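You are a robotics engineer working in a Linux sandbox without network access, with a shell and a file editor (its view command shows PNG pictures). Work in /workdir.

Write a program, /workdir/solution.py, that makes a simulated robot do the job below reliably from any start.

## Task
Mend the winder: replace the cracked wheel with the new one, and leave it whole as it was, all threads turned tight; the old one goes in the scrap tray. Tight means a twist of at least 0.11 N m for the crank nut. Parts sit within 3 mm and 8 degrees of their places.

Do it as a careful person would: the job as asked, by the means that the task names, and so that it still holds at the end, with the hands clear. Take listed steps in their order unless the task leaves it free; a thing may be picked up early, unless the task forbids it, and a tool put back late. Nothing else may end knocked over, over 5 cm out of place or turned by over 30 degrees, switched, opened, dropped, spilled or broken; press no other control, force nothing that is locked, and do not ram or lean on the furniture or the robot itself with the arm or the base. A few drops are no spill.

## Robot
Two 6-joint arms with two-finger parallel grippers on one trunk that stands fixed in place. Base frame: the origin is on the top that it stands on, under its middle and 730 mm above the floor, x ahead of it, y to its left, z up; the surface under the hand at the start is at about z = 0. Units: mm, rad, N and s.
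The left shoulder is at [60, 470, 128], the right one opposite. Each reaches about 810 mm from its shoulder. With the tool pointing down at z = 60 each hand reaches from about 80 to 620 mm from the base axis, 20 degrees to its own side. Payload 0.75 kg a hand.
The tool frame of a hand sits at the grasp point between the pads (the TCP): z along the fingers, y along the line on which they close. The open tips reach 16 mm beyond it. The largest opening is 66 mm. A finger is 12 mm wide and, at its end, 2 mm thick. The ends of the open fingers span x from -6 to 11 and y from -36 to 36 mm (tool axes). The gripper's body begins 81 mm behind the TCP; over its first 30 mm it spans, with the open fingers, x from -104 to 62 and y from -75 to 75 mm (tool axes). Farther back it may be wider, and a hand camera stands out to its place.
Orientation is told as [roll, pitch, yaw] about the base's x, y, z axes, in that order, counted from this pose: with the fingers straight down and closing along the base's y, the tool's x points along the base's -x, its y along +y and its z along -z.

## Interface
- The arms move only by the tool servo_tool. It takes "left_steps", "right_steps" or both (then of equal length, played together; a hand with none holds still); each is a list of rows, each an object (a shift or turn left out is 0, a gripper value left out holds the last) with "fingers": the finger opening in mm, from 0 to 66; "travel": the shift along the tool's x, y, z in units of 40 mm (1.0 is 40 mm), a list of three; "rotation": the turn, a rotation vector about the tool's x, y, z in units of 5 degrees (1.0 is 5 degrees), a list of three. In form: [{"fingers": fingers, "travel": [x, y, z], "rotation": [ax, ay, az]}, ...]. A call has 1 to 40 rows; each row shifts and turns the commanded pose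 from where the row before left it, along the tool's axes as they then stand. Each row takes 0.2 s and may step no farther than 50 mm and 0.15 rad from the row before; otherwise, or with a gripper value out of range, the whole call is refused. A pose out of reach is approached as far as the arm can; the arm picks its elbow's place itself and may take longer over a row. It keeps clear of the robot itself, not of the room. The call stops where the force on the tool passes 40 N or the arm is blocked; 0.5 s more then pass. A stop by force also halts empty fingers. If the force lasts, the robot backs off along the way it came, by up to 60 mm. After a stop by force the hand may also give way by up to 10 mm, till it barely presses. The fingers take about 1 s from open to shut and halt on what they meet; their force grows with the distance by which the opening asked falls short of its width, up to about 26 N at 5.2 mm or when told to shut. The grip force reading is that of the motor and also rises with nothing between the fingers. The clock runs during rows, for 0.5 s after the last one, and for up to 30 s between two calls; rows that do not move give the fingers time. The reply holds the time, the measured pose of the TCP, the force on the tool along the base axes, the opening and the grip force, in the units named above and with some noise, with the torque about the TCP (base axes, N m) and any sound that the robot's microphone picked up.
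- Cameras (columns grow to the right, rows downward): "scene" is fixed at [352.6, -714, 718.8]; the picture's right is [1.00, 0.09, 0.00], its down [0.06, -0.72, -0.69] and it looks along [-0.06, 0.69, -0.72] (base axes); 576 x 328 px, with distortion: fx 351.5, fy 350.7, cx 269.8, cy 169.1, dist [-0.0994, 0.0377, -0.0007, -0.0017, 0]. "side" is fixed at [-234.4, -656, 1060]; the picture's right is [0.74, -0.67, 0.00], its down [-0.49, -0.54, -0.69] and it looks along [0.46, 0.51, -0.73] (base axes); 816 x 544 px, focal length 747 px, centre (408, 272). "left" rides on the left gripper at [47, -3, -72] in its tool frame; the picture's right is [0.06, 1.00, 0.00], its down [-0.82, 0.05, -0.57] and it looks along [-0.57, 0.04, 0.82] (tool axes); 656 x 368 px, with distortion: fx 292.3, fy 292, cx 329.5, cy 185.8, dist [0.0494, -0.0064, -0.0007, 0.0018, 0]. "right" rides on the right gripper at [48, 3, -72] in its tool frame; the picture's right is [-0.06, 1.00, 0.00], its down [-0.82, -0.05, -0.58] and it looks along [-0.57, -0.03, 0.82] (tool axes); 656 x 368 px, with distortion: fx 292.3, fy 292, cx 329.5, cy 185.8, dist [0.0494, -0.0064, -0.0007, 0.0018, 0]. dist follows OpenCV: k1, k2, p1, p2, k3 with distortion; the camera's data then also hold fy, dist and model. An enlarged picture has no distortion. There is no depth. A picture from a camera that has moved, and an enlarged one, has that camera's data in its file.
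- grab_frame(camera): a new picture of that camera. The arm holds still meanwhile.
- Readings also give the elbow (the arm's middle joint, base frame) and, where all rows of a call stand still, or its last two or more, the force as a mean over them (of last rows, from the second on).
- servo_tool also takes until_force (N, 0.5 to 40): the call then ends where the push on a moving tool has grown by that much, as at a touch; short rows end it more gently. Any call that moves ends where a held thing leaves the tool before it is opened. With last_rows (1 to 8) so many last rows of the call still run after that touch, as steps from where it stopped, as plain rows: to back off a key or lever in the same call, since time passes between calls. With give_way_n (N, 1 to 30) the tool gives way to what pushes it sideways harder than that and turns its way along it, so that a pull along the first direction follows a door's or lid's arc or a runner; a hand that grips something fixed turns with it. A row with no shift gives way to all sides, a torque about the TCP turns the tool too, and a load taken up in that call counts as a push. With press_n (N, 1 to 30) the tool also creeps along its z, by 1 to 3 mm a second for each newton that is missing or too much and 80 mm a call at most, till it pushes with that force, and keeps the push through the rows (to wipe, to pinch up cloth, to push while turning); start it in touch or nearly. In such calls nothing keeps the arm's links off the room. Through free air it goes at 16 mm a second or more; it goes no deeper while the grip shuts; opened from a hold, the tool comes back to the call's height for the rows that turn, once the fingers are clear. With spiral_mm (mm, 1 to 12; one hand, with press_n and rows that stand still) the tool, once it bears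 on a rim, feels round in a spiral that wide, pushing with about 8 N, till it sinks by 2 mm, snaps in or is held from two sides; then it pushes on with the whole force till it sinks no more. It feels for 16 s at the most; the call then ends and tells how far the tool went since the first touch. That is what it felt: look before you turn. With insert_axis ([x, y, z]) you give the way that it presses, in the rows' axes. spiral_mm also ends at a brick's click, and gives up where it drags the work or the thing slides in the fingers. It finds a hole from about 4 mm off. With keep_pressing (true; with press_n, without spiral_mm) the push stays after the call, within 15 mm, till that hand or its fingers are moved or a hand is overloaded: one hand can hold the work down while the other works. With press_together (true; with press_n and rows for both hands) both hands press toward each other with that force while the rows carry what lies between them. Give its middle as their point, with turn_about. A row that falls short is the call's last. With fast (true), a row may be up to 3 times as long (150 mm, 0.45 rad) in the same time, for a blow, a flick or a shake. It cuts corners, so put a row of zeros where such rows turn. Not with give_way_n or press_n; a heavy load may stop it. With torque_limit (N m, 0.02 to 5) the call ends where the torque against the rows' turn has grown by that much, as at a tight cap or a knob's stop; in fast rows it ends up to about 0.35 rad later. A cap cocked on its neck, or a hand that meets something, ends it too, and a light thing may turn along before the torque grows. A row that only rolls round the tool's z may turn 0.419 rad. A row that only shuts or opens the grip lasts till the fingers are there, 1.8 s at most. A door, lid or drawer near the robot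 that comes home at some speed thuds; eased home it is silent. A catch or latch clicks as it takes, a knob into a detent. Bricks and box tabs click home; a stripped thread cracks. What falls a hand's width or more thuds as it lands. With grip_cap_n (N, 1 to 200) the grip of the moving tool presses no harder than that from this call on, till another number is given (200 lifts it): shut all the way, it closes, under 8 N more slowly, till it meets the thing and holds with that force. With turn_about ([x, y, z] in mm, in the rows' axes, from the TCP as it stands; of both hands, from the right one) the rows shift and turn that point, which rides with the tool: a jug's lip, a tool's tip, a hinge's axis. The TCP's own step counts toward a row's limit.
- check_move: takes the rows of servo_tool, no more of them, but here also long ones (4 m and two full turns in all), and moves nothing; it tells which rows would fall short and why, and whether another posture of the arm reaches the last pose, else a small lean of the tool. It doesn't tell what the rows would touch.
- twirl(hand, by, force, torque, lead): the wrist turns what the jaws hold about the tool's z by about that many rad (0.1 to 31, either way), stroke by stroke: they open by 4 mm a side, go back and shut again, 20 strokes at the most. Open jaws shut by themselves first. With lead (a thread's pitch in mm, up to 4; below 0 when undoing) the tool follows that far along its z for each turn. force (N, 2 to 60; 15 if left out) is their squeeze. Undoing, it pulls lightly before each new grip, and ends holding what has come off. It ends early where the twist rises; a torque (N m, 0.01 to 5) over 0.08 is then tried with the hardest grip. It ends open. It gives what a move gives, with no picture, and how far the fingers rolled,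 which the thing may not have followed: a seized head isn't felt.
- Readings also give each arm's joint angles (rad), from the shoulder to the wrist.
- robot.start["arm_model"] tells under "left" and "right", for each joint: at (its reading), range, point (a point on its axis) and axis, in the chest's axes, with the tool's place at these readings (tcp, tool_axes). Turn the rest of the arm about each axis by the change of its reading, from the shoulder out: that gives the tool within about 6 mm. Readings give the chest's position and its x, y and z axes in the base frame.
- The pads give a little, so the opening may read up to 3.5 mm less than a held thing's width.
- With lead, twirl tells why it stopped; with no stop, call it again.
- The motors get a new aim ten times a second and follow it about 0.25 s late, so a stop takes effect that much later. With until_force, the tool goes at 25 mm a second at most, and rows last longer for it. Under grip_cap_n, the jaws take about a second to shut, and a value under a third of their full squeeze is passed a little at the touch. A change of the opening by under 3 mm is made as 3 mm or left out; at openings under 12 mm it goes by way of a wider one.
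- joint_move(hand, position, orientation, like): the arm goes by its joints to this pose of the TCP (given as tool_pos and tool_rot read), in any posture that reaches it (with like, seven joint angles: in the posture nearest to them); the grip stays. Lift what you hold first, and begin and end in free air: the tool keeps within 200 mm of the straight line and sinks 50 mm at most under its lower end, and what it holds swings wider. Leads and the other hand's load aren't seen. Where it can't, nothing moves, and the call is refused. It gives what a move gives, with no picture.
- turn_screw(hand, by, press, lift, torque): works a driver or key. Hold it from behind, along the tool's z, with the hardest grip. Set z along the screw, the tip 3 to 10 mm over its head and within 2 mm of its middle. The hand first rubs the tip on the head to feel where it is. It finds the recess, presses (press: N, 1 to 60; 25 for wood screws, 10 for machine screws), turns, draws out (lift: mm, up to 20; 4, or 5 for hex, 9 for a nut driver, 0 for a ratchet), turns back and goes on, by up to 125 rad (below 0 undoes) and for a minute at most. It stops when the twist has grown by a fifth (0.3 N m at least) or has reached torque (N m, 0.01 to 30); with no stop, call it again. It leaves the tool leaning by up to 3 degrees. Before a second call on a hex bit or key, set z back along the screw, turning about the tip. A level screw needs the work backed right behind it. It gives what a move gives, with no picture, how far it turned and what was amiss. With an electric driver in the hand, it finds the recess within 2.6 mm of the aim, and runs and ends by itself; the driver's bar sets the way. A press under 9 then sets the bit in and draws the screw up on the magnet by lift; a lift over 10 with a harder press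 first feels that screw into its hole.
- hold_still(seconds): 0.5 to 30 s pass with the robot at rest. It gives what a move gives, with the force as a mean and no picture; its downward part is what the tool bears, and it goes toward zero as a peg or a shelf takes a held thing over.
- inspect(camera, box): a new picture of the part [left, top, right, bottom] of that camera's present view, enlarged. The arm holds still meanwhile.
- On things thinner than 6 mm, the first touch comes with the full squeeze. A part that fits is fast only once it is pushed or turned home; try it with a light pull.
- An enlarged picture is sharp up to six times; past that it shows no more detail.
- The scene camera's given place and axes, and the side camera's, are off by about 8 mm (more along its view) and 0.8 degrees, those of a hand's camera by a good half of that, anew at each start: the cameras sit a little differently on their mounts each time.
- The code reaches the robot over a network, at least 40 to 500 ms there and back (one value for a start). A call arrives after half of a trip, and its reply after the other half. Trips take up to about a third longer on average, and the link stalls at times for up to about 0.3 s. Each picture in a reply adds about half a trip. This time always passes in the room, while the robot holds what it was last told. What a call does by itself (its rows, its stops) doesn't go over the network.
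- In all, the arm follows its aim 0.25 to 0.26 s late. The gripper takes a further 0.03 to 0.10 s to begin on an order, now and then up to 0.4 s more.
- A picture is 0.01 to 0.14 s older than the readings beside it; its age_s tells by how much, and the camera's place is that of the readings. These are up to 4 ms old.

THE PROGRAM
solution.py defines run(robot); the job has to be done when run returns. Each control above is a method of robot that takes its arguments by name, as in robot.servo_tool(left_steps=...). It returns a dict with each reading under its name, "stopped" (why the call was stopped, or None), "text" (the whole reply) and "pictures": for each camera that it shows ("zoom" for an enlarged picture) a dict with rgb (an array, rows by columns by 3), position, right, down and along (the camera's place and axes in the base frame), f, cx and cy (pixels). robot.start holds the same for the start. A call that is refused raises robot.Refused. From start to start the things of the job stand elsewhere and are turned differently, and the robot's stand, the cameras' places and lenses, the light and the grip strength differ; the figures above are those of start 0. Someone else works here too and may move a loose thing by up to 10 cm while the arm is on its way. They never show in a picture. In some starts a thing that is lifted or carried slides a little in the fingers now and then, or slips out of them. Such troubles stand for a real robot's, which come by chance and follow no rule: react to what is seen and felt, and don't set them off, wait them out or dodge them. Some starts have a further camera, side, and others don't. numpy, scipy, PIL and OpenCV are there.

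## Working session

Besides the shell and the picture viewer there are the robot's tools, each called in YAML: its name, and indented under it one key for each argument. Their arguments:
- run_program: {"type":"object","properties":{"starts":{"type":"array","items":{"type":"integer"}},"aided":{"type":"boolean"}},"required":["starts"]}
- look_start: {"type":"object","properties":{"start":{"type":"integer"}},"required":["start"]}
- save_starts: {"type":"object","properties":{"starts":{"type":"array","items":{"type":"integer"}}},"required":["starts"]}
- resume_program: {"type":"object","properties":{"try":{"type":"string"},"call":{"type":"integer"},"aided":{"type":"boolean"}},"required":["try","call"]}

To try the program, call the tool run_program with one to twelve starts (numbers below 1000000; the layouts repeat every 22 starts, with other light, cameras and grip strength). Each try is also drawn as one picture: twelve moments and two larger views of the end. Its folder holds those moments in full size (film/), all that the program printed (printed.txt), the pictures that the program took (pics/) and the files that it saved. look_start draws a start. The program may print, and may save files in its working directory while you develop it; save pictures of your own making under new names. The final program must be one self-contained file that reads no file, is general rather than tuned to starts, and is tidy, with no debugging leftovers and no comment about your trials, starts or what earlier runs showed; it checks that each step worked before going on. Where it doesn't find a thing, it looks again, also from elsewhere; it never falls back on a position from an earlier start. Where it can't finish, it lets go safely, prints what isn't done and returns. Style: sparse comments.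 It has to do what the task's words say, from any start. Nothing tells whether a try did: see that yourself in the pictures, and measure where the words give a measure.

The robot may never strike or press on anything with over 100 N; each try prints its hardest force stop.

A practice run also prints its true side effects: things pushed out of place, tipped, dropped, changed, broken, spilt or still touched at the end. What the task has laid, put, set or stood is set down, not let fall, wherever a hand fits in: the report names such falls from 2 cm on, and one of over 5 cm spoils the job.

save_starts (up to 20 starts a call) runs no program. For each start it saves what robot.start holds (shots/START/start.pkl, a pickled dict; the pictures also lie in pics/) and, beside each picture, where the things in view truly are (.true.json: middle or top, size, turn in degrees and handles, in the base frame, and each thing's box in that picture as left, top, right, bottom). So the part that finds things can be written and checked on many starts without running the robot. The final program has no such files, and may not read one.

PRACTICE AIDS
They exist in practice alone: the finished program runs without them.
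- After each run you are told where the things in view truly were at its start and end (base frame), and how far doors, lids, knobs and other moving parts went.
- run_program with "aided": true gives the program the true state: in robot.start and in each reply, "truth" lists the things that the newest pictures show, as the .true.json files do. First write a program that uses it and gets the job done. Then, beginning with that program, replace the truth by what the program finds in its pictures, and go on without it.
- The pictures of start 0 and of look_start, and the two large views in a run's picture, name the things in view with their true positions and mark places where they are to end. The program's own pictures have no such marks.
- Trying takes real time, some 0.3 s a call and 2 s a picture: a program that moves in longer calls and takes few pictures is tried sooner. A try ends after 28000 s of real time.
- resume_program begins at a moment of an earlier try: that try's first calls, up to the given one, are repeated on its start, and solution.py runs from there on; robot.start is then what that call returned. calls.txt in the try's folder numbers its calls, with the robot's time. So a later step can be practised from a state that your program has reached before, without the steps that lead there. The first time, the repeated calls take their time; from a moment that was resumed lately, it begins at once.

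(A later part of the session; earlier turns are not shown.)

run_program:
  starts: [67,64]

```text
start 67: the program ran to its end; ended at 521 s after 480 calls; force stops 0; side effects: none; picture: runs/028_start67/film.png
truly, at the start (base frame, mm): new wheel middle [294.0, 231.0, 27.0], turned -88.0 degrees; crank middle [272.0, 12.0, 84.0], turned 90.0 degrees; crank nut middle [272.0, -10.0, 76.0], turned -90.0 degrees; cracked wheel middle [272.0, -10.0, 49.0], turned -90.0 degrees; scrap tray top [272.0, -310.0, 12.0], turned -90.0 degrees; winder base middle [272.0, -60.0, 87.0], turned -90.0 degrees; parts board middle [272.0, -60.0, 4.0], turned -90.0 degrees; winder leaflet middle [522.0, -65.0, 133.0], turned -88.0 degrees; scrap tray middle [272.0, -310.0, 23.0], turned -90.0 degrees
truly, at the end (base frame, mm): new wheel middle [294.0, 231.0, 27.0], turned -88.0 degrees; crank middle [289.0, 4.0, 84.0], turned 39.0 degrees; crank nut middle [131.0, -190.0, 7.0], turned 6.0 degrees; cracked wheel middle [272.0, -10.0, 49.0], turned -141.0 degrees; scrap tray top [272.0, -310.0, 12.0], turned -90.0 degrees; scrap tray middle [272.0, -310.0, 23.0], turned -90.0 degrees; winder base middle [272.0, -60.0, 87.0], turned -90.0 degrees; parts board middle [272.0, -60.0, 4.0], turned -90.0 degrees; thread reel middle [177.0, -640.0, 21.0], turned -90.0 degrees
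330.0, -75.0, -3.14]]
[453 493s] see crank: n 9 share 0.08 d [ 1.8 -1.2 -1.7] [ 0.1 -0.1 -2.9] sd [2.  2.2 5.2] [3.  3.4 1.3]
[454 493s] see crank: n 21 share 0.20 d [0.3 0.5 1.3] [ 0.5 -0.1  0.1] sd [0.6 9.4 4. ] [3.3 3.5 0.3]
[455 493s] see crank: n 27 share 0.34 d [ 2.8 -3.3 -0.9] [-0.4 -0.2 -1.6] sd [0.8 0.7 2.1] [3.3 3.4 1.2]
[456 493s] see crank: n 5 share 0.07 d [9.7 1.7 0.3] [ 0.1  0.  -1.4] sd [0.8 9.4 3.9] [3.5 3.5 1. ]
[457 493s] see crank: n 15 share 0.13 d [-6.6  1.   2.7] [-0.3  0.2 -3. ] sd [2.5 1.9 4.5] [2.3 3.1 1.7]
[458 493s] see crank: n 15 share 0.17 d [-0.4  5.5  2.4] [ 0.6 -0.1  7.7] sd [1.6 7.9 4. ] [3.3 1.  2.4]
[460 499s] candidates [[0.7, 235.0, 42.5, -1.57], [0.7, 277.5, 42.5, 1.57], [0.57, 235.0, 20.0, -1.05]]
[461 499s] see crank: n 31 share 0.26 d [10.7 -9.1  3.7] [ 1.5 -0.2  0.9] sd [2.4 1.2 3.3] [2.2 2.4 1.6]
[462 499s] see crank: n 20 share 0.25 d [ 8.2  0.1 -0.6] [-0.7 -0.2 -0.5] sd [1.  0.4 4. ] [2.6 3.5 0.6]
[463 499s] see crank: n 40 share 0.38 d [-0.3  2.   0.3] [-2.4  0.3  1.6] sd [2.9 0.4 3.4] [0.7 2.1 0.6]
[464 499s] see crank: n 7 share 0.06 d [ 8.9 -1.9  1.1] [ 0.4  0.7 -2.3] sd [0.9 1.8 3.5] [2.9 2.5 0.9]
[465 499s] see crank: n 7 share 0.07 d [-7.9 -3.6 -3.4] [-0.   1.  -1.4] sd [2.8 1.4 3.2] [1.3 2.3 1.2]
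[467 504s] candidates [[0.61, 332.5, 17.5, 0.87], [0.61, 300.0, 45.0, -2.27], [0.6, 330.0, 45.0, 1.57]]
[468 504s] see crank: n 10 share 0.09 d [ 2.9 -2.1  0.1] [-0.6 -0.5 -2.3] sd [2.7 2.  3.4] [3.2 1.8 2.2]
[469 504s] see crank: n 16 share 0.17 d [ -2.6 -10.9  -1.6] [-0.3 -1.1 -0.9] sd [2.1 1.  3. ] [1.5 1.8 1.3]
[470 504s] see crank: n 29 share 0.30 d [-9.9 -4.2  1.7] [-0.3 -1.2  0.2] sd [2.9 0.6 3.3] [2.5 2.1 1.9]
[472 509s] candidates [[0.0, 220.0, 142.5, 1.57], [0.0, 315.0, 437.5, 1.57], [0.0, 242.5, 142.5, 1.57]]
[474 511s] candidates [[0.04, 445.0, 130.0, -2.97], [0.03, 422.5, 130.0, -2.62], [0.02, 440.0, 152.5, -2.97]]
Could not take the crank off at this go: the crank was not found.
[477 515s] candidates [[1.5, 282.33, -11.16, 0.01], [1.05, 282.33, 11.34, 0.01], [1.01, 282.33, -33.66, 0.01]]
[477 515s] see winder: n 308 share 0.90 d [ 0.4 -0.1  0.2] [ 0.  -0.  -0.1] sd [0.1 0.2 0.4] [0.2 0.1 0.1]
[477 515s]     winder [282.5  -8.9   0. ] yaw 0.2 tip [-0.  0.] | tool [281.   26.3 214. ] yaw -90.2 tip [-0.2 -0.1]
Not done: take the crank off; take the cracked wheel off; put the cracked wheel in the tray; fit the new wheel; fit the crank; start the nut on its thread; tighten the nut.
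[480 521s] cpu 101

start 64: the program ran to its end; ended at 430 s after 280 calls; force stops 0; side effects: none; picture: runs/028_start64/film.png
truly, at the start (base frame, mm): new wheel middle [383.0, 332.0, 27.0], turned -24.0 degrees; crank middle [322.0, 112.0, 84.0], turned 90.0 degrees; crank nut middle [322.0, 90.0, 76.0], turned -90.0 degrees; cracked wheel middle [322.0, 90.0, 49.0], turned -90.0 degrees; scrap tray top [322.0, -210.0, 12.0], turned -90.0 degrees; winder base middle [322.0, 40.0, 87.0], turned -90.0 degrees; parts board middle [322.0, 40.0, 4.0], turned -90.0 degrees; scrap tray middle [322.0, -210.0, 23.0], turned -90.0 degrees; winder leaflet middle [565.0, 12.0, 133.0], turned -91.0 degrees
truly, at the end (base frame, mm): new wheel middle [320.0, 91.0, 49.0], turned 91.0 degrees; crank middle [320.0, 113.0, 84.0], turned 91.0 degrees; crank nut middle [320.0, 91.0, 76.0], turned 172.0 degrees; cracked wheel middle [325.0, -204.0, 31.0], turned -44.0 degrees; scrap tray top [322.0, -210.0, 12.0], turned -90.0 degrees; scrap tray middle [322.0, -210.0, 23.0], turned -90.0 degrees; thread reel middle [227.0, -540.0, 21.0], turned -90.0 degrees; parts board middle [322.0, 40.0, 4.0], turned -90.0 degrees; winder base middle [321.0, 41.0, 87.0], turned -90.0 degrees
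0.1 0.1] [0.2 0.2 0.9]
[223 354s]     nut [325.7  93.2  72.5] yaw -0.3 tip [-0.  0.] | tool [326.9  91.7  93.4] yaw 90.4 tip [-0.1  0.2]
[224 355s] settled in 1 [0.1 0.3 0.5] [-1. -4. -3.]
[224 355s] grip [-0.  -0.3 19.5] yaw 88.9 tip [ 0.2 -0.1]
[228 364s] see nut: n 95 share 0.99 d [-0.   0.  -0.1] [-0. -0. -0.] sd [0.  0.1 0.1] [0.2 0.2 0.9]
[228 364s]     nut [325.6  93.3  71.6] yaw -0.3 tip [-0.  0.] | tool [325.   94.5  90.8] yaw 90.4 tip [ 0.2 -0.3]
[231 367s] settled in 3 [ 0.   0.2 -0.6] [ 0. -2. -1.]
[231 367s] grip [ 0.  -0.3 20.6] yaw 88.7 tip [0.1 0. ]
[235 376s] see nut: n 91 share 0.95 d [ 0.4 -0.2  0.1] [-0. -0. -0.] sd [0.  0.1 0.1] [0.2 0.2 0.9]
[235 376s]     nut [326.   93.2  70.9] yaw -0.3 tip [-0.  0.] | tool [326.9  92.4  92.2] yaw 90.3 tip [-0.3  0.1]
[237 378s] settled in 2 [ 0.8 -0.1  0.5] [-2. -0.  1.]
[237 378s] grip [-0.8  0.1 19.5] yaw 88.6 tip [ 0.  -0.1]
[241 386s] see nut: n 91 share 0.95 d [-0.1  0.1 -0.1] [ 0. -0. -0.] sd [0.  0.1 0.1] [0.1 0.1 0.9]
[241 386s]     nut [325.9  93.3  69.9] yaw -0.3 tip [-0.  0.] | tool [326.1  93.5  90.1] yaw 90.3 tip [ 0.  -0.1]
[242 387s] settled in 1 [ 0.1  0.9 -0.3] [ 4. -1.  5.]
[242 387s] grip [-0.1 -0.8 20.3] yaw 88.4 tip [0.1 0.2]
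[245 392s] twist -0.97 -0.026 23.9
[246 393s] twist -1.27 -0.003 23.9
[247 394s] twist -1.57 -0.071 23.8
[248 395s] twist -1.87 -0.023 23.8
[249 396s] twist -2.17 -0.013 23.8
[250 397s] twist -2.47 -0.035 23.8
[251 398s] twist -2.76 -0.036 23.8
[253 401s] see nut: n 90 share 0.94 d [-0.3 -0.1 -0.1] [-0. -0. -0.] sd [0.  0.1 0.1] [0.1 0.1 0.9]
[253 401s]     nut [325.6  93.2  69. ] yaw -0.3 tip [-0.  0.] | tool [325.4  93.5  88. ] yaw 90.2 tip [0.2 0.1]
[254 402s] settled in 1 [ 0.2 -0.8 -0.4] [-1. -4. -1.]
[254 402s] grip [-0.2  0.7 20.4] yaw 88.7 tip [ 0.2 -0.1]
[256 405s] twist 2.15 0.014 24.8
[257 406s] twist 1.85 -0.036 24.8
[258 407s] twist 1.55 0.004 24.8
[259 408s] twist 1.25 -0.006 24.8
[260 409s] twist 0.95 0.002 24.8
[261 410s] twist 0.65 0.004 24.8
[262 411s] twist 0.35 0.014 24.8
[263 412s] twist 0.06 0.132 24.8
[266 414s] twist -0.02 0.081 24.7
[267 415s] twist -0.11 -0.077 24.2
[270 418s] twist -0.4 0.153 23.1
[273 420s] twist -0.48 0.294 23.3
[273 420s] friction [0.09 0.09 0.08 0.08 0.13 0.05]
[275 422s] see nut: n 75 share 0.78 d [ 0.4 -0.2  0.2] [0. 0. 0.] sd [0.1 0.1 0.2] [0.2 0.2 0.9]
[275 422s]     nut [325.9  93.   68.6] yaw -0.3 tip [-0.  0.] | tool [326.4  93.1  89.1] yaw -53.2 tip [-0.1 -0.1]
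The winder is mended.
[280 430s] cpu 13
```

```bash
cd /workdir; cut -c1-170 runs/028_start67/printed.txt | head -90; ls runs/028_start67/ov | head -40
```

```text
[0 0s] ===== find the winder
[0 0s] start winder 1.4574784 295 -5 0.0
[0 0s] start tray 1.2918125 285 -310 -0.08726646259971647
[0 0s] start new wheel 2.7286758 310 255 0.0
[3 5s] see mount: n 96 share 0.96 d [-2.4 -0.4  5.5] [-0.1 -0.   0.2] sd [0.1 0.1 0.1] [0.1 0.1 0.1]
[3 5s] mount [ 47.17  -3.51 -71.05] [ 49.54  -3.23 -76.53]
[6 11s] see mount: n 64 share 0.64 d [-7.  -2.   5.5] [ 0.  -0.1 -0.1] sd [0.1 0.1 0.3] [0.1 0.2 0.2]
[6 11s] mount [ 47.01   2.65 -71.82] [ 53.83   4.63 -77.44]
[8 13s] see mount: n 72 share 0.72 d [-7.  -2.   5.5] [ 0.1 -0.  -0.2] sd [0.1 0.1 0.3] [0.1 0.2 0.1]
[8 13s] mount [ 47.07   2.55 -71.56] [ 53.98   4.6  -77.07]
[10 17s] candidates [[1.15, 267.5, -20.0, 0.0], [0.79, 267.5, -42.5, 0.0], [0.76, 267.5, 2.5, 0.0]]
[10 17s] see winder: n 164 share 0.88 d [-29.1 -17.    3.4] [-1.   2.2  1.4] sd [0.2 0.3 0.4] [0.4 0.4 0.2]
[10 17s]     winder [283.3 -13.9   0. ] yaw 0.9 tip [0. 0.] | tool [304.  -34.3 203.1] yaw 89.4 tip [-1.7  0.4]
[12 21s] see winder: n 244 share 0.96 d [ 3.2 -0.1  0.5] [-0.3 -0.6  0. ] sd [0.1 0.1 0.2] [0.1 0.1 0.1]
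[12 21s]     winder [283.4 -11.5   0. ] yaw 0.1 tip [-0. -0.] | tool [255.8  -9.6 162.5] yaw 0.1 tip [ 0.3 -0.6]
[12 21s] ===== take the nut off
[15 27s] see winder: n 112 share 0.97 d [-0.6  1.  -0.5] [0.1 0.1 0. ] sd [0.1 0.2 0.2] [0.3 0.2 0.3]
[15 27s]     winder [283.4 -11.    0. ] yaw 0.1 tip [ 0. -0.] | tool [286.1  -9.  131.8] yaw 90.0 tip [-0.3 -0.1]
[17 30s] settled in 2 [-0.1 -0.3  1.3] [-3.  1.  0.]
[18 32s] settled in 1 [0.2 0.1 1.6] [-3.  1. -1.]
[20 34s] see nut: n 87 share 0.91 d [-0.3 -0.8 -0. ] [0.1 0.1 0.1] sd [0.1 0.2 0.2] [0.2 0.3 1.1]
[20 34s]     nut [283.3 -11.2  69. ] yaw 0.1 tip [ 0. -0.] | tool [281.7 -10.1  83.8] yaw -79.9 tip [0.2 0.2]
[22 37s] settled in 2 [0.1 0.6 0. ] [14. -4. -4.]
[22 37s] grip [-0.1 -0.5 20. ] yaw -79.1 tip [0.2 0.8]
[26 46s] see nut: n 90 share 0.94 d [-0.1  0.1  0.1] [0.1 0.  0.1] sd [0.1 0.1 0.2] [0.2 0.2 1.1]
[26 46s]     nut [283.3 -11.1  69.8] yaw 0.1 tip [ 0. -0.] | tool [282.3 -10.1  90.2] yaw -79.4 tip [0.2 0.7]
[27 48s] settled in 1 [1.  0.4 0.2] [ 16. -12.   3.]
[27 48s] grip [-0.9 -0.2 19.8] yaw -79.5 tip [0.6 1. ]
[31 57s] see nut: n 86 share 0.90 d [-0.1 -0.1  0. ] [0. 0. 0.] sd [0.1 0.1 0.2] [0.2 0.2 1.1]
[31 57s]     nut [283.1 -11.3  70.6] yaw 0.1 tip [ 0. -0.] | tool [283.3 -12.6  89.7] yaw -80.0 tip [0.7 1.1]
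[33 59s] settled in 2 [0.6 0.4 1.7] [ 15. -11.  -4.]
[33 59s] grip [-0.4 -0.2 18.3] yaw -79.1 tip [0.6 0.9]
[37 68s] see nut: n 86 share 0.90 d [ 0.1  0.3 -0.2] [ 0. -0. -0.] sd [0.  0.1 0.1] [0.2 0.2 1.1]
[37 68s]     nut [283.2 -11.1  71.2] yaw 0.1 tip [ 0. -0.] | tool [282.5 -13.1  89.4] yaw -79.6 tip [0.8 1.4]
[40 72s] settled in 3 [0.6 0.4 0.1] [ 17. -10.  -1.]
[40 72s] grip [-0.4 -0.2 19.9] yaw -79.2 tip [0.6 1. ]
[44 81s] see nut: n 91 share 0.95 d [ 0.1 -0.4  0.1] [ 0. -0. -0.] sd [0.  0.1 0.1] [0.2 0.2 1.1]
[44 81s]     nut [283.3 -11.4  72.1] yaw 0.1 tip [ 0. -0.] | tool [283.1 -10.1  92.1] yaw -79.7 tip [0.1 0.8]
[49 87s] settled in 5 [-0.5  0.3 -2.1] [10. -5. -1.]
[49 87s] grip [ 0.6 -0.2 22.1] yaw -79.2 tip [0.3 0.6]
[53 97s] see nut: n 90 share 0.94 d [-0.1  0.2  0. ] [0. 0. 0.] sd [0.  0.1 0.2] [0.1 0.1 1.1]
[53 97s]     nut [283.2 -11.3  72.9] yaw 0.1 tip [ 0. -0.] | tool [283.7  -9.1  96.2] yaw -79.8 tip [0.3 0.1]
[54 98s] settled in 1 [-0.4 -0.5 -1. ] [ 7. -4. -2.]
[54 98s] grip [ 0.5  0.5 21. ] yaw -79.2 tip [0.2 0.4]
[58 107s] see nut: n 86 share 0.90 d [0.1 0.2 0. ] [ 0. -0. -0.] sd [0.  0.1 0.1] [0.1 0.1 1.1]
[58 107s]     nut [283.3 -11.1  73.7] yaw 0.1 tip [ 0. -0.] | tool [283.3 -11.2  92.9] yaw -80.0 tip [0.2 0.5]
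[58 107s] settled in 0 [0.1 0.3 0.8] [ 9. -3. 13.]
[58 107s] grip [-0.  -0.2 19.2] yaw -80.0 tip [0.2 0.6]
[62 117s] see nut: n 88 share 0.92 d [ 0.2 -0.3 -0. ] [-0. -0. -0.] sd [0.  0.1 0.1] [0.1 0.1 1.1]
[62 117s]     nut [283.6 -11.3  74.4] yaw 0.1 tip [ 0. -0.] | tool [284.3 -11.3  93.5] yaw -79.7 tip [0.  0.5]
[62 117s] settled in 0 [-0.7  0.1  0.9] [10. -0.  7.]
[62 117s] grip [ 0.7  0.  19.1] yaw -79.7 tip [-0.   0.6]
[65 124s] pull 4.3 [-0.7, -2.3, -2.2]
[66 125s] pull 4.4 [-1.1, -0.8, -1.8]
[70 132s] see held nut: n 62 share 0.82 d [-0.2 -0.2 -0.3] [0.2 0.1 0. ] sd [0.4 0.1 0.4] [0.4 0.5 1.7]
[70 132s]     grip [ 0.2  0.3 19.1] yaw -0.0 tip [-0.1  0.2]
[72 135s] settled in 2 [-0.4 -0.5  0.4] [ 0. -0. -2.]
[73 137s] set down [ 140.9 -187.9    1.3] yaw -154.0 tip [-0.  -0.3] 10.1
[75 140s] ===== take the crank off
[78 148s] candidates [[1.5, 268.43, -10.44, -0.0], [1.05, 268.43, -32.94, -0.0], [1.04, 268.43, 12.06, -0.0]]
[78 148s] see winder: n 314 share 0.91 d [-15.7   2.7   4.5] [-0.1  1.4 -0.6] sd [0.1 0.2 0.4] [0.2 0.1 0.1]
[78 148s]     winder [282.3  -9.4   0. ] yaw -0.0 tip [-0.  0.] | tool [288.4  22.5 206. ] yaw -89.2 tip [-1.1 -0.4]
[80 153s] see winder: n 176 share 0.86 d [-0.2 -1.3 -0.1] [-0.3 -0.  -0.1] sd [0.2 0.1 0.2] [0.1 0.1 0.1]
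[80 153s]     winder [282.1  -9.1   0. ] yaw 0.1 tip [-0.  0.] | tool [254.9 -10.9 155.5] yaw 0.1 tip [ 0.7 -0.3]
[83 158s] see crank: n 13 share 0.10 d [-4.8  0.1 -0.2] [-0.4 -0.6  0.9] sd [0.6 0.5 1.5] [1.7 3.3 1.3]
[85 166s] candidates [[0.61, 337.04, -114.7, -3.14], [0.6, 229.54, -114.7, -3.14], [0.6, 337.04, -157.2, 0.0]]
[86 166s] see crank: n 9 share 0.14 d [-2.7 -1.1  0.6] [ 1.2 -0.3  0.3] sd [4.3 7.6 1. ] [1.2 3.4 5.4]
[87 166s] see crank: n 31 share 0.37 d [ 3.1 -1.4 -0.5] [-0.1 -0.4  0.2] sd [1.1 5.7 3.1] [3.4 2.9 1.1]
[88 166s] see crank: n 11 share 0.18 d [2.8 0.2 1.7] [-0.6  0.4 -0.6] sd [2.9 7.8 0.9] [0.4 3.4 4.9]
[89 166s] see crank: n 31 share 0.36 d [-1.2 -2.3 -0.5] [-0.2  0.7  0.1] sd [1.  6.1 3.1] [3.4 2.7 1. ]
[90 166s] see crank: n 9 share 0.14 d [-2.7 -0.7 -1.3] [-0.6 -0.4  0.7] sd [3.5 7.7 0.9] [0.5 3.4 3.8]
[91 166s] see crank: n 17 share 0.23 d [-3.6 -0.9 -0.1] [ 0.1 -0.2  0.1] sd [1.1 5.6 3.4] [3.2 3.1 1. ]
[93 171s] candidates [[0.6, 249.54, 47.8, -1.57], [0.6, 292.04, 47.8, 1.57], [0.6, 329.54, 47.8, 1.57]]
[94 171s] see crank: n 32 share 0.49 d [ 8.8 -3.3 -0.8] [ 0.  -0.2  0.1] sd [0.6 0.8 2.2] [3.4 3.3 0.5]
[95 171s] see crank: n 35 share 0.32 d [3.6 0.7 3.1] [ 1.3 -1.6  0.6] sd [1.  8.8 2.2] [3.1 3.1 1.2]
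[96 171s] see crank: n 33 share 0.52 d [-3.9 -0.2  0.4] [-0.1 -0.3  0.6] sd [0.6 8.8 2.2] [3.5 3.3 0.5]
[97 171s] see crank: n 32 share 0.43 d [-9.4 -0.1  0.5] [-0.1 -0.6  0.1] sd [1.3 8.8 2.2] [2.6 2.7 1.2]
[98 171s] see crank: n 30 share 0.48 d [-5.7 -9.1  0.7] [-0.1  0.  -0.4] sd [0.7 1.1 3.3] [3.4 3.2 0.5]
[99 171s] see crank: n 37 share 0.38 d [ -8.4 -10.5   3.3] [ 0.6  0.8 -0.2] sd [1.2 0.8 2.5] [2.3 2.6 1. ]
[101 178s] candidates [[0.62, 342.04, -132.2, 0.17], [0.61, 334.54, -89.7, -2.97], [0.61, 232.04, -97.2, -3.14]]
[102 178s] see crank: n 29 share 0.32 d [4.5 0.2 1.5] [ 0.8  0.2 -1.9] sd [4.7 8.6 3.7] [2.8 3.5 3.5]
[103 178s] see crank: n 18 share 0.39 d [-5.5 -1.6 -0.9] [ 2.9 -2.1 -8.7] sd [1.2 2.6 3.7] [2.6 2.4 0.9]
[104 178s] see crank: n 30 share 0.34 d [-5.9 -0.5  1.8] [ 3.4 -0.4  8.1] sd [4.2 8.5 3.8] [2.9 3.5 3.2]
[105 178s] see crank: n 30 share 0.43 d [-0.7  0.4  0.1] [-1.3  0.1 -9.3] sd [1.4 4.  3.6] [3.4 3.2 1.3]
[106 178s] see crank: n 6 share 0.10 d [6.1 0.2 2.7] [ 0.4  0.4 -0.5] sd [5.7 8.5 3.2] [2.7 3.5 4.6]
[107 178s] see crank: n 30 share 0.43 d [-0.3  0.4  0.1] [-0.  -0.1  0.2] sd [1.  5.8 3.6] [3.4 2.8 0.9]
[109 183s] candidates [[0.65, 237.04, -74.7, -3.14], [0.64, 237.04, -117.2, 0.0], [0.6, 237.04, -52.2, -3.14]]
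[110 183s] see crank: n 30 share 0.29 d [ 2.2 -3.9  0.3] [-0.9 -0.1  4.7] sd [1.4 1.2 3.3] [3.4 3.5 1.5]
[111 183s] see crank: n 10 share 0.18 d [-5.5 -4.   0. ] [ 0.4  0.2 -1.6] sd [1.1 2.1 3.6] [3.2 1.7 1.2]
[112 183s] see crank: n 25 share 0.22 d [-5.5  2.6 -0.4] [ 0.2 -0.1  4.9] sd [1.4 1.1 3.1] [3.2 3.5 1.4]
003_mount.jpg
006_mount.jpg
008_mount.jpg
010_winder.jpg
012_winder.jpg
015_winder.jpg
020_nut.jpg
026_nut.jpg
031_nut.jpg
037_nut.jpg
044_nut.jpg
053_nut.jpg
058_nut.jpg
062_nut.jpg
070_held_nut.jpg
078_winder.jpg
080_winder.jpg
083_crank.jpg
086_crank.jpg
087_crank.jpg
088_crank.jpg
089_crank.jpg
090_crank.jpg
091_crank.jpg
094_crank.jpg
095_crank.jpg
096_crank.jpg
097_crank.jpg
098_crank.jpg
099_crank.jpg
102_crank.jpg
103_crank.jpg
104_crank.jpg
105_crank.jpg
106_crank.jpg
107_crank.jpg
110_crank.jpg
111_crank.jpg
112_crank.jpg
113_crank.jpg
```

```bash
cd /workdir && wc -l src/*.py && cat src/a_geo.py src/b_models.py
```

```text
   89 src/a_geo.py
  194 src/b_models.py
  274 src/c_vision.py
  280 src/d_arm.py
  110 src/e_world.py
  303 src/f_work.py
  399 src/g_job.py
 1649 total
"""Replace the cracked wheel of the ball winder.

Every part is located by laying a 3-D model on the edges in a hand camera's picture.
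Looks at the winder also calibrate the arms. Units: mm and rad; a pose is a 4 x 4 matrix.
"""
from collections import Counter
from dataclasses import dataclass

import cv2
import numpy as np
from scipy.optimize import linprog
from scipy.spatial.distance import cdist
from scipy.spatial.transform import Rotation


class Trouble(Exception):
    """A step did not work."""


# ---------------------------------------------------------------- geometry

EYE = np.eye(4)
DOWN = np.diag([-1.0, 1.0, -1.0])
QUARTER = np.pi / 2


def turn(vector):
    return cv2.Rodrigues(np.asarray(vector, float))[0]


def axis_angle(R):
    return Rotation.from_matrix(R).as_rotvec()


def pose(p=(0, 0, 0), R=EYE[:3, :3]):
    T = np.eye(4)
    T[:3, :3], T[:3, 3] = R, p
    return T


def flat(x=0, y=0, z=0, yaw=0):
    return pose((x, y, z), turn([0, 0, yaw]))


def inv(T):
    return pose(-T[:3, :3].T @ T[:3, 3], T[:3, :3].T)


def apply(T, points):
    return np.asarray(points, float) @ T[:3, :3].T + T[:3, 3]


def twist(d):
    return pose(d[:3], turn(d[3:]))


def between(A, B):
    D = inv(A) @ B
    return np.r_[D[:3, 3], axis_angle(D[:3, :3])]


def raised(T, height):
    return flat(z=height) @ T


def heading(T):
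    return np.arctan2(T[1, 0] - T[0, 1], T[0, 0] + T[1, 1])


def tilt(T):
    return np.arccos(np.clip(abs(T[2, 2]), 0, 1))


def wrap(angle, period=2 * np.pi):
    return (angle + period / 2) % period - period / 2


def spread(xy, z, tip, yaw):
    return np.diag(np.square([xy, xy, z, tip, tip, yaw]))


def grid(*lines):
    return np.stack(np.meshgrid(*lines), -1).reshape(-1, len(lines))


def unit(v):
    return v / (np.linalg.norm(v, axis=-1, keepdims=True) + 1e-12)


# ---------------------------------------------------------------- models of the things

# A tone is log(R/G), log(B/G) and the log of the brightness relative to the table.
PALETTE = {
    "table": (0, 0, 0), "board": (-0.4, 0, -0.8), "plate": (0.4, -0.3, -0.7),
    "red": (0.9, -0.08, -0.8), "yellow": (0.14, -0.48, -0.2), "wood": (0.18, -0.33, -0.15),
    "brass": (0.25, -0.95, -0.4), "dark": (0, 0, -1.3), "white": (0, 0, 0.1),
    "drum": (0.04, -0.08, -0.2), "blue": (-0.35, 0.35, -0.8),
}
COLOUR = {name: i for i, name in enumerate(PALETTE)}
TONES = np.array(list(PALETTE.values()), np.float32)
FAR, NEAR = -1, 1
BOARD_TOP, TRAY_FLOOR = 8, 12
WHEEL_SEAT, CRANK_SEAT, BOSS_TOP, NUT_SEAT, THREAD_END, STUD_TOP = 30, 58, 68, 69, 75, 80


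def ring(radius, count, x=0, y=0):
    angle = (np.arange(count) + 0.5) * 2 * np.pi / count
    outward = np.c_[np.cos(angle), np.sin(angle)]
    return outward * radius + [x, y], outward


def rectangle(half_width, y0, y1, counts, margin):
    corners = np.array([[-half_width, y0], [half_width, y0], [half_width, y1], [-half_width, y1]], float)
    points, outward = [], []
    for i in range(4):
        a, b = corners[i], corners[(i + 1) % 4]
        t = unit(b - a)
        points.append(np.linspace(a + margin * t, b - margin * t, counts[i % 2]))
        outward.append(np.tile([t[1], -t[0]], (counts[i % 2], 1)))
    return np.vstack(points), np.vstack(outward)


def edge_rows(points, outward, tangent, inside, outside=None, side=0, weight=1.0):
    rows = np.zeros((len(points), 13))
    rows[:, :3], rows[:, 3:6], rows[:, 6:9] = points, outward, tangent
    rows[:, 9:] = COLOUR[inside], COLOUR.get(outside, -1), side, weight
    return rows


class Model:
    """Solids that tell what hides what, and the edges that are sought in pictures."""

    def __init__(self):
        self.solids, self.lines, self.rods = [], [], []

    def box(self, low, high, colour, at=EYE, is_round=False):
        low, high = np.array(low, float), np.array(high, float)
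        self.solids.append((at @ pose((low + high) / 2), (high - low) / 2, is_round, COLOUR[colour]))

    def cylinder(self, radius, z0, z1, colour, at=EYE):
        self.box([-radius, -radius, z0], [radius, radius, z1], colour, at, True)

    def outline(self, shape, z, inside, outside=None, side=0, weight=1.0, at=EYE):
        points, outward = shape
        outward = np.c_[outward, np.zeros(len(points))] @ at[:3, :3].T
        points = apply(at, np.c_[points, np.full(len(points), z)])
        self.lines.append(edge_rows(points, outward, np.cross(at[:3, 2], outward), inside, outside, side, weight))

    def rod(self, r0, r1, z0, z1, colour, count, at=EYE):
        self.rods.append((r0, r1, z0, z1, colour, count, at))

    def corners(self):
        return np.vstack([apply(at, grid([-1, 1], [-1, 1], [-1, 1]) * half) for at, half, _, _ in self.solids])

    def distance(self, points):
        gaps = []
        for at, half, is_round, _ in self.solids:
            p = np.abs(apply(inv(at), points))
            if is_round:
                p = np.c_[np.hypot(p[:, 0], p[:, 1]), np.zeros(len(p)), p[:, 2]]
            gaps.append(np.linalg.norm(np.maximum(p - half, 0), axis=1))
        return np.min(gaps, 0)

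    def edges(self, eye):
        rows = list(self.lines)
        for r0, r1, z0, z1, colour, count, at in self.rods:
            x, y, z = apply(inv(at), eye)
            cosine = (r0 + (r1 - r0) * (z - z0) / (z1 - z0)) / (np.hypot(x, y) + 1e-9)
            for sign in (1, -1):
                angle = np.arctan2(y, x) + sign * np.arccos(np.clip(cosine, -1, 1))
                out = np.array([np.cos(angle), np.sin(angle), 0])
                a, b = apply(at, [out * r0 + [0, 0, z0], out * r1 + [0, 0, z1]])
                rows.append(edge_rows(np.linspace(a, b, count), at[:3, :3] @ out, unit(b - a), colour,
                                      weight=float(abs(cosine) < 0.7)))
        return np.vstack(rows)


def board_model():
    """The parts board, and the space that the leaflet behind it may take up."""
    m = Model()
    m.box([-110, -440, 0], [110, 340, 8], "board")
    m.box([0, -300, 0], [3, 215, 330], "white", pose((130, 0, 0), turn([0, 0.63, 0])))
    return m


def winder_model(wheel=None):
    """The origin is on the table under the axle; the spindle stands toward -y."""
    m = Model()
    m.box([-65, -175, 12], [65, 75, 25], "plate")
    plate = rectangle(65, -175, 75, (26, 50), 4)
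    m.outline(plate, 25, "plate", side=FAR)
    m.outline(plate, 13.8, "plate", side=NEAR, weight=0.3)
    for x in (-53.1, 53.1):
        for y in (-163, 63.1):
            m.outline(ring(3.85, 12, x, y), 27.2, "white", "plate")
    drum = pose((0, -91.6, 0))
    m.cylinder(36, 26, 44.4, "drum", drum)
    m.cylinder(15, 44, 76, "drum", drum)
    m.outline(ring(36, 60), 44.4, "drum", side=FAR, at=drum)
    spindle = pose((0, -101.9, 81.2), turn([0.52, 0, 0]))
    m.cylinder(41.8, -3, 1, "red", spindle)
    m.cylinder(19, 0, 89, "red", spindle)
    m.outline(ring(41.8, 60), -1, "red", at=spindle)
    m.rod(20.7, 17.05, 11, 84, "red", 14, spindle)
    m.cylinder(3.5, 26, STUD_TOP, "drum")
    m.cylinder(5, 26, 150, "drum", pose((38, -157, 0)))
    if wheel:
        wheel_model(wheel, m, flat(z=WHEEL_SEAT))
    else:
        m.cylinder(16, 26, WHEEL_SEAT, "white")
        m.outline(ring(16, 48), WHEEL_SEAT, "white", "plate", side=FAR)
        m.outline(ring(16, 48), WHEEL_SEAT, "white", "plate", side=NEAR, weight=0.3)
        m.outline(ring(2.1, 16), STUD_TOP, "white", "plate")
    return m


def wheel_model(colour, m=None, at=EYE):
    m = m or Model()
    m.cylinder(55, 0.5, 10.5, "dark", at)
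    m.cylinder(51.1, 0, 12, colour, at)
    m.cylinder(20, 12, 28, colour, at)
    m.box([-9, -9, 28], [9, 9, 38], colour, at)
    m.outline(ring(51.1, 96), 12, colour, "dark", at=at)
    m.outline(ring(55, 64), 10.2, "dark", side=FAR, weight=0.3, at=at)
    if at is EYE:
        m.outline(ring(4.2, 24), 38, colour, colour)
    return m


def crank_model():
    """The origin is under the middle of the square hole; the handle stands toward +y."""
    m = Model()
    for x0, y0, x1, y1 in ((-16, -17, 16, -9.5), (-16, 9.5, 16, 60), (-16, -10, -9.5, 10), (9.5, -10, 16, 10)):
        m.box([x0, y0, 0], [x1, y1, 10], "wood")
    points, outward = rectangle(9.5, -9.5, 9.5, (10, 10), 1.5)
    for shape in (rectangle(16, -17, 60, (14, 30), 2), (points, -outward)):
        m.outline(shape, 9.7, "wood", side=FAR)
        m.outline(shape, 0.3, "wood", side=NEAR)
    handle = pose((0, 49.5, 0))
    m.cylinder(8.6, 10, 52, "plate", handle)
    m.rod(8.6, 8.6, 18, 42, "plate", 10, handle)
    return m


def nut_model():
    m = Model()
    m.cylinder(12.3, 0, 14, "brass")
    m.outline(ring(12.05, 64), 14, "brass", "brass")
    m.outline(ring(4.0, 32), 14, "brass", "brass")
    return m


def tray_model():
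    m = Model()
    m.box([-79, -79, 0], [79, 79, TRAY_FLOOR - BOARD_TOP], "blue")
    for side in range(4):
        m.box([76, -79, 0], [79, 79, 29], "blue", flat(yaw=side * QUARTER))
    return m


def finger_model(gap):
    m = Model()
    for sign in (1, -1):
        for a, b, outward, count in (((6.5, 0, 16), (-0.2, 0, 16), (0, -1, 0), 10),
                                     ((8.47, 2.28, 14.2), (13.85, 15.29, -14), (1, 0, 0), 20),
                                     ((-2.32, 0.15, 14.2), (-12.38, 2.89, -14), (0, -1, 0), 20)):
            a, b = (np.add([a, b], [0, gap / 2, 0])) * [1, sign, 1]
            m.lines.append(edge_rows(np.linspace(a, b, count), np.multiply(outward, [1, sign, 1]),
                                     unit(b - a), "dark", "table"))
    return m


FINGER_OUTLINE = np.array([(8.1, 0, 16), (8.1, 1.5, 16), (14.8, 17.6, -19), (15.5, 110, -19),
                           (-40, 110, -60), (-29, 7, -60), (-1.7, 0, 16)])


def hand_points(gap):
    finger = np.array([(-2, 1, 15), (7, 1, 15), (-8, 2, 0), (11, 9, 0), (-14, 3, -19), (15, 18, -19),
                       (-28, 8, -55), (20, 35, -55)]) + [0, gap / 2, 0]
    body = grid(np.linspace(-104, 62, 9), np.linspace(-75, 75, 8), [-81, -111])
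    return np.vstack([finger, finger * [1, -1, 1], body, grid([40, 68], [-22, 0, 22], [-62])])
```

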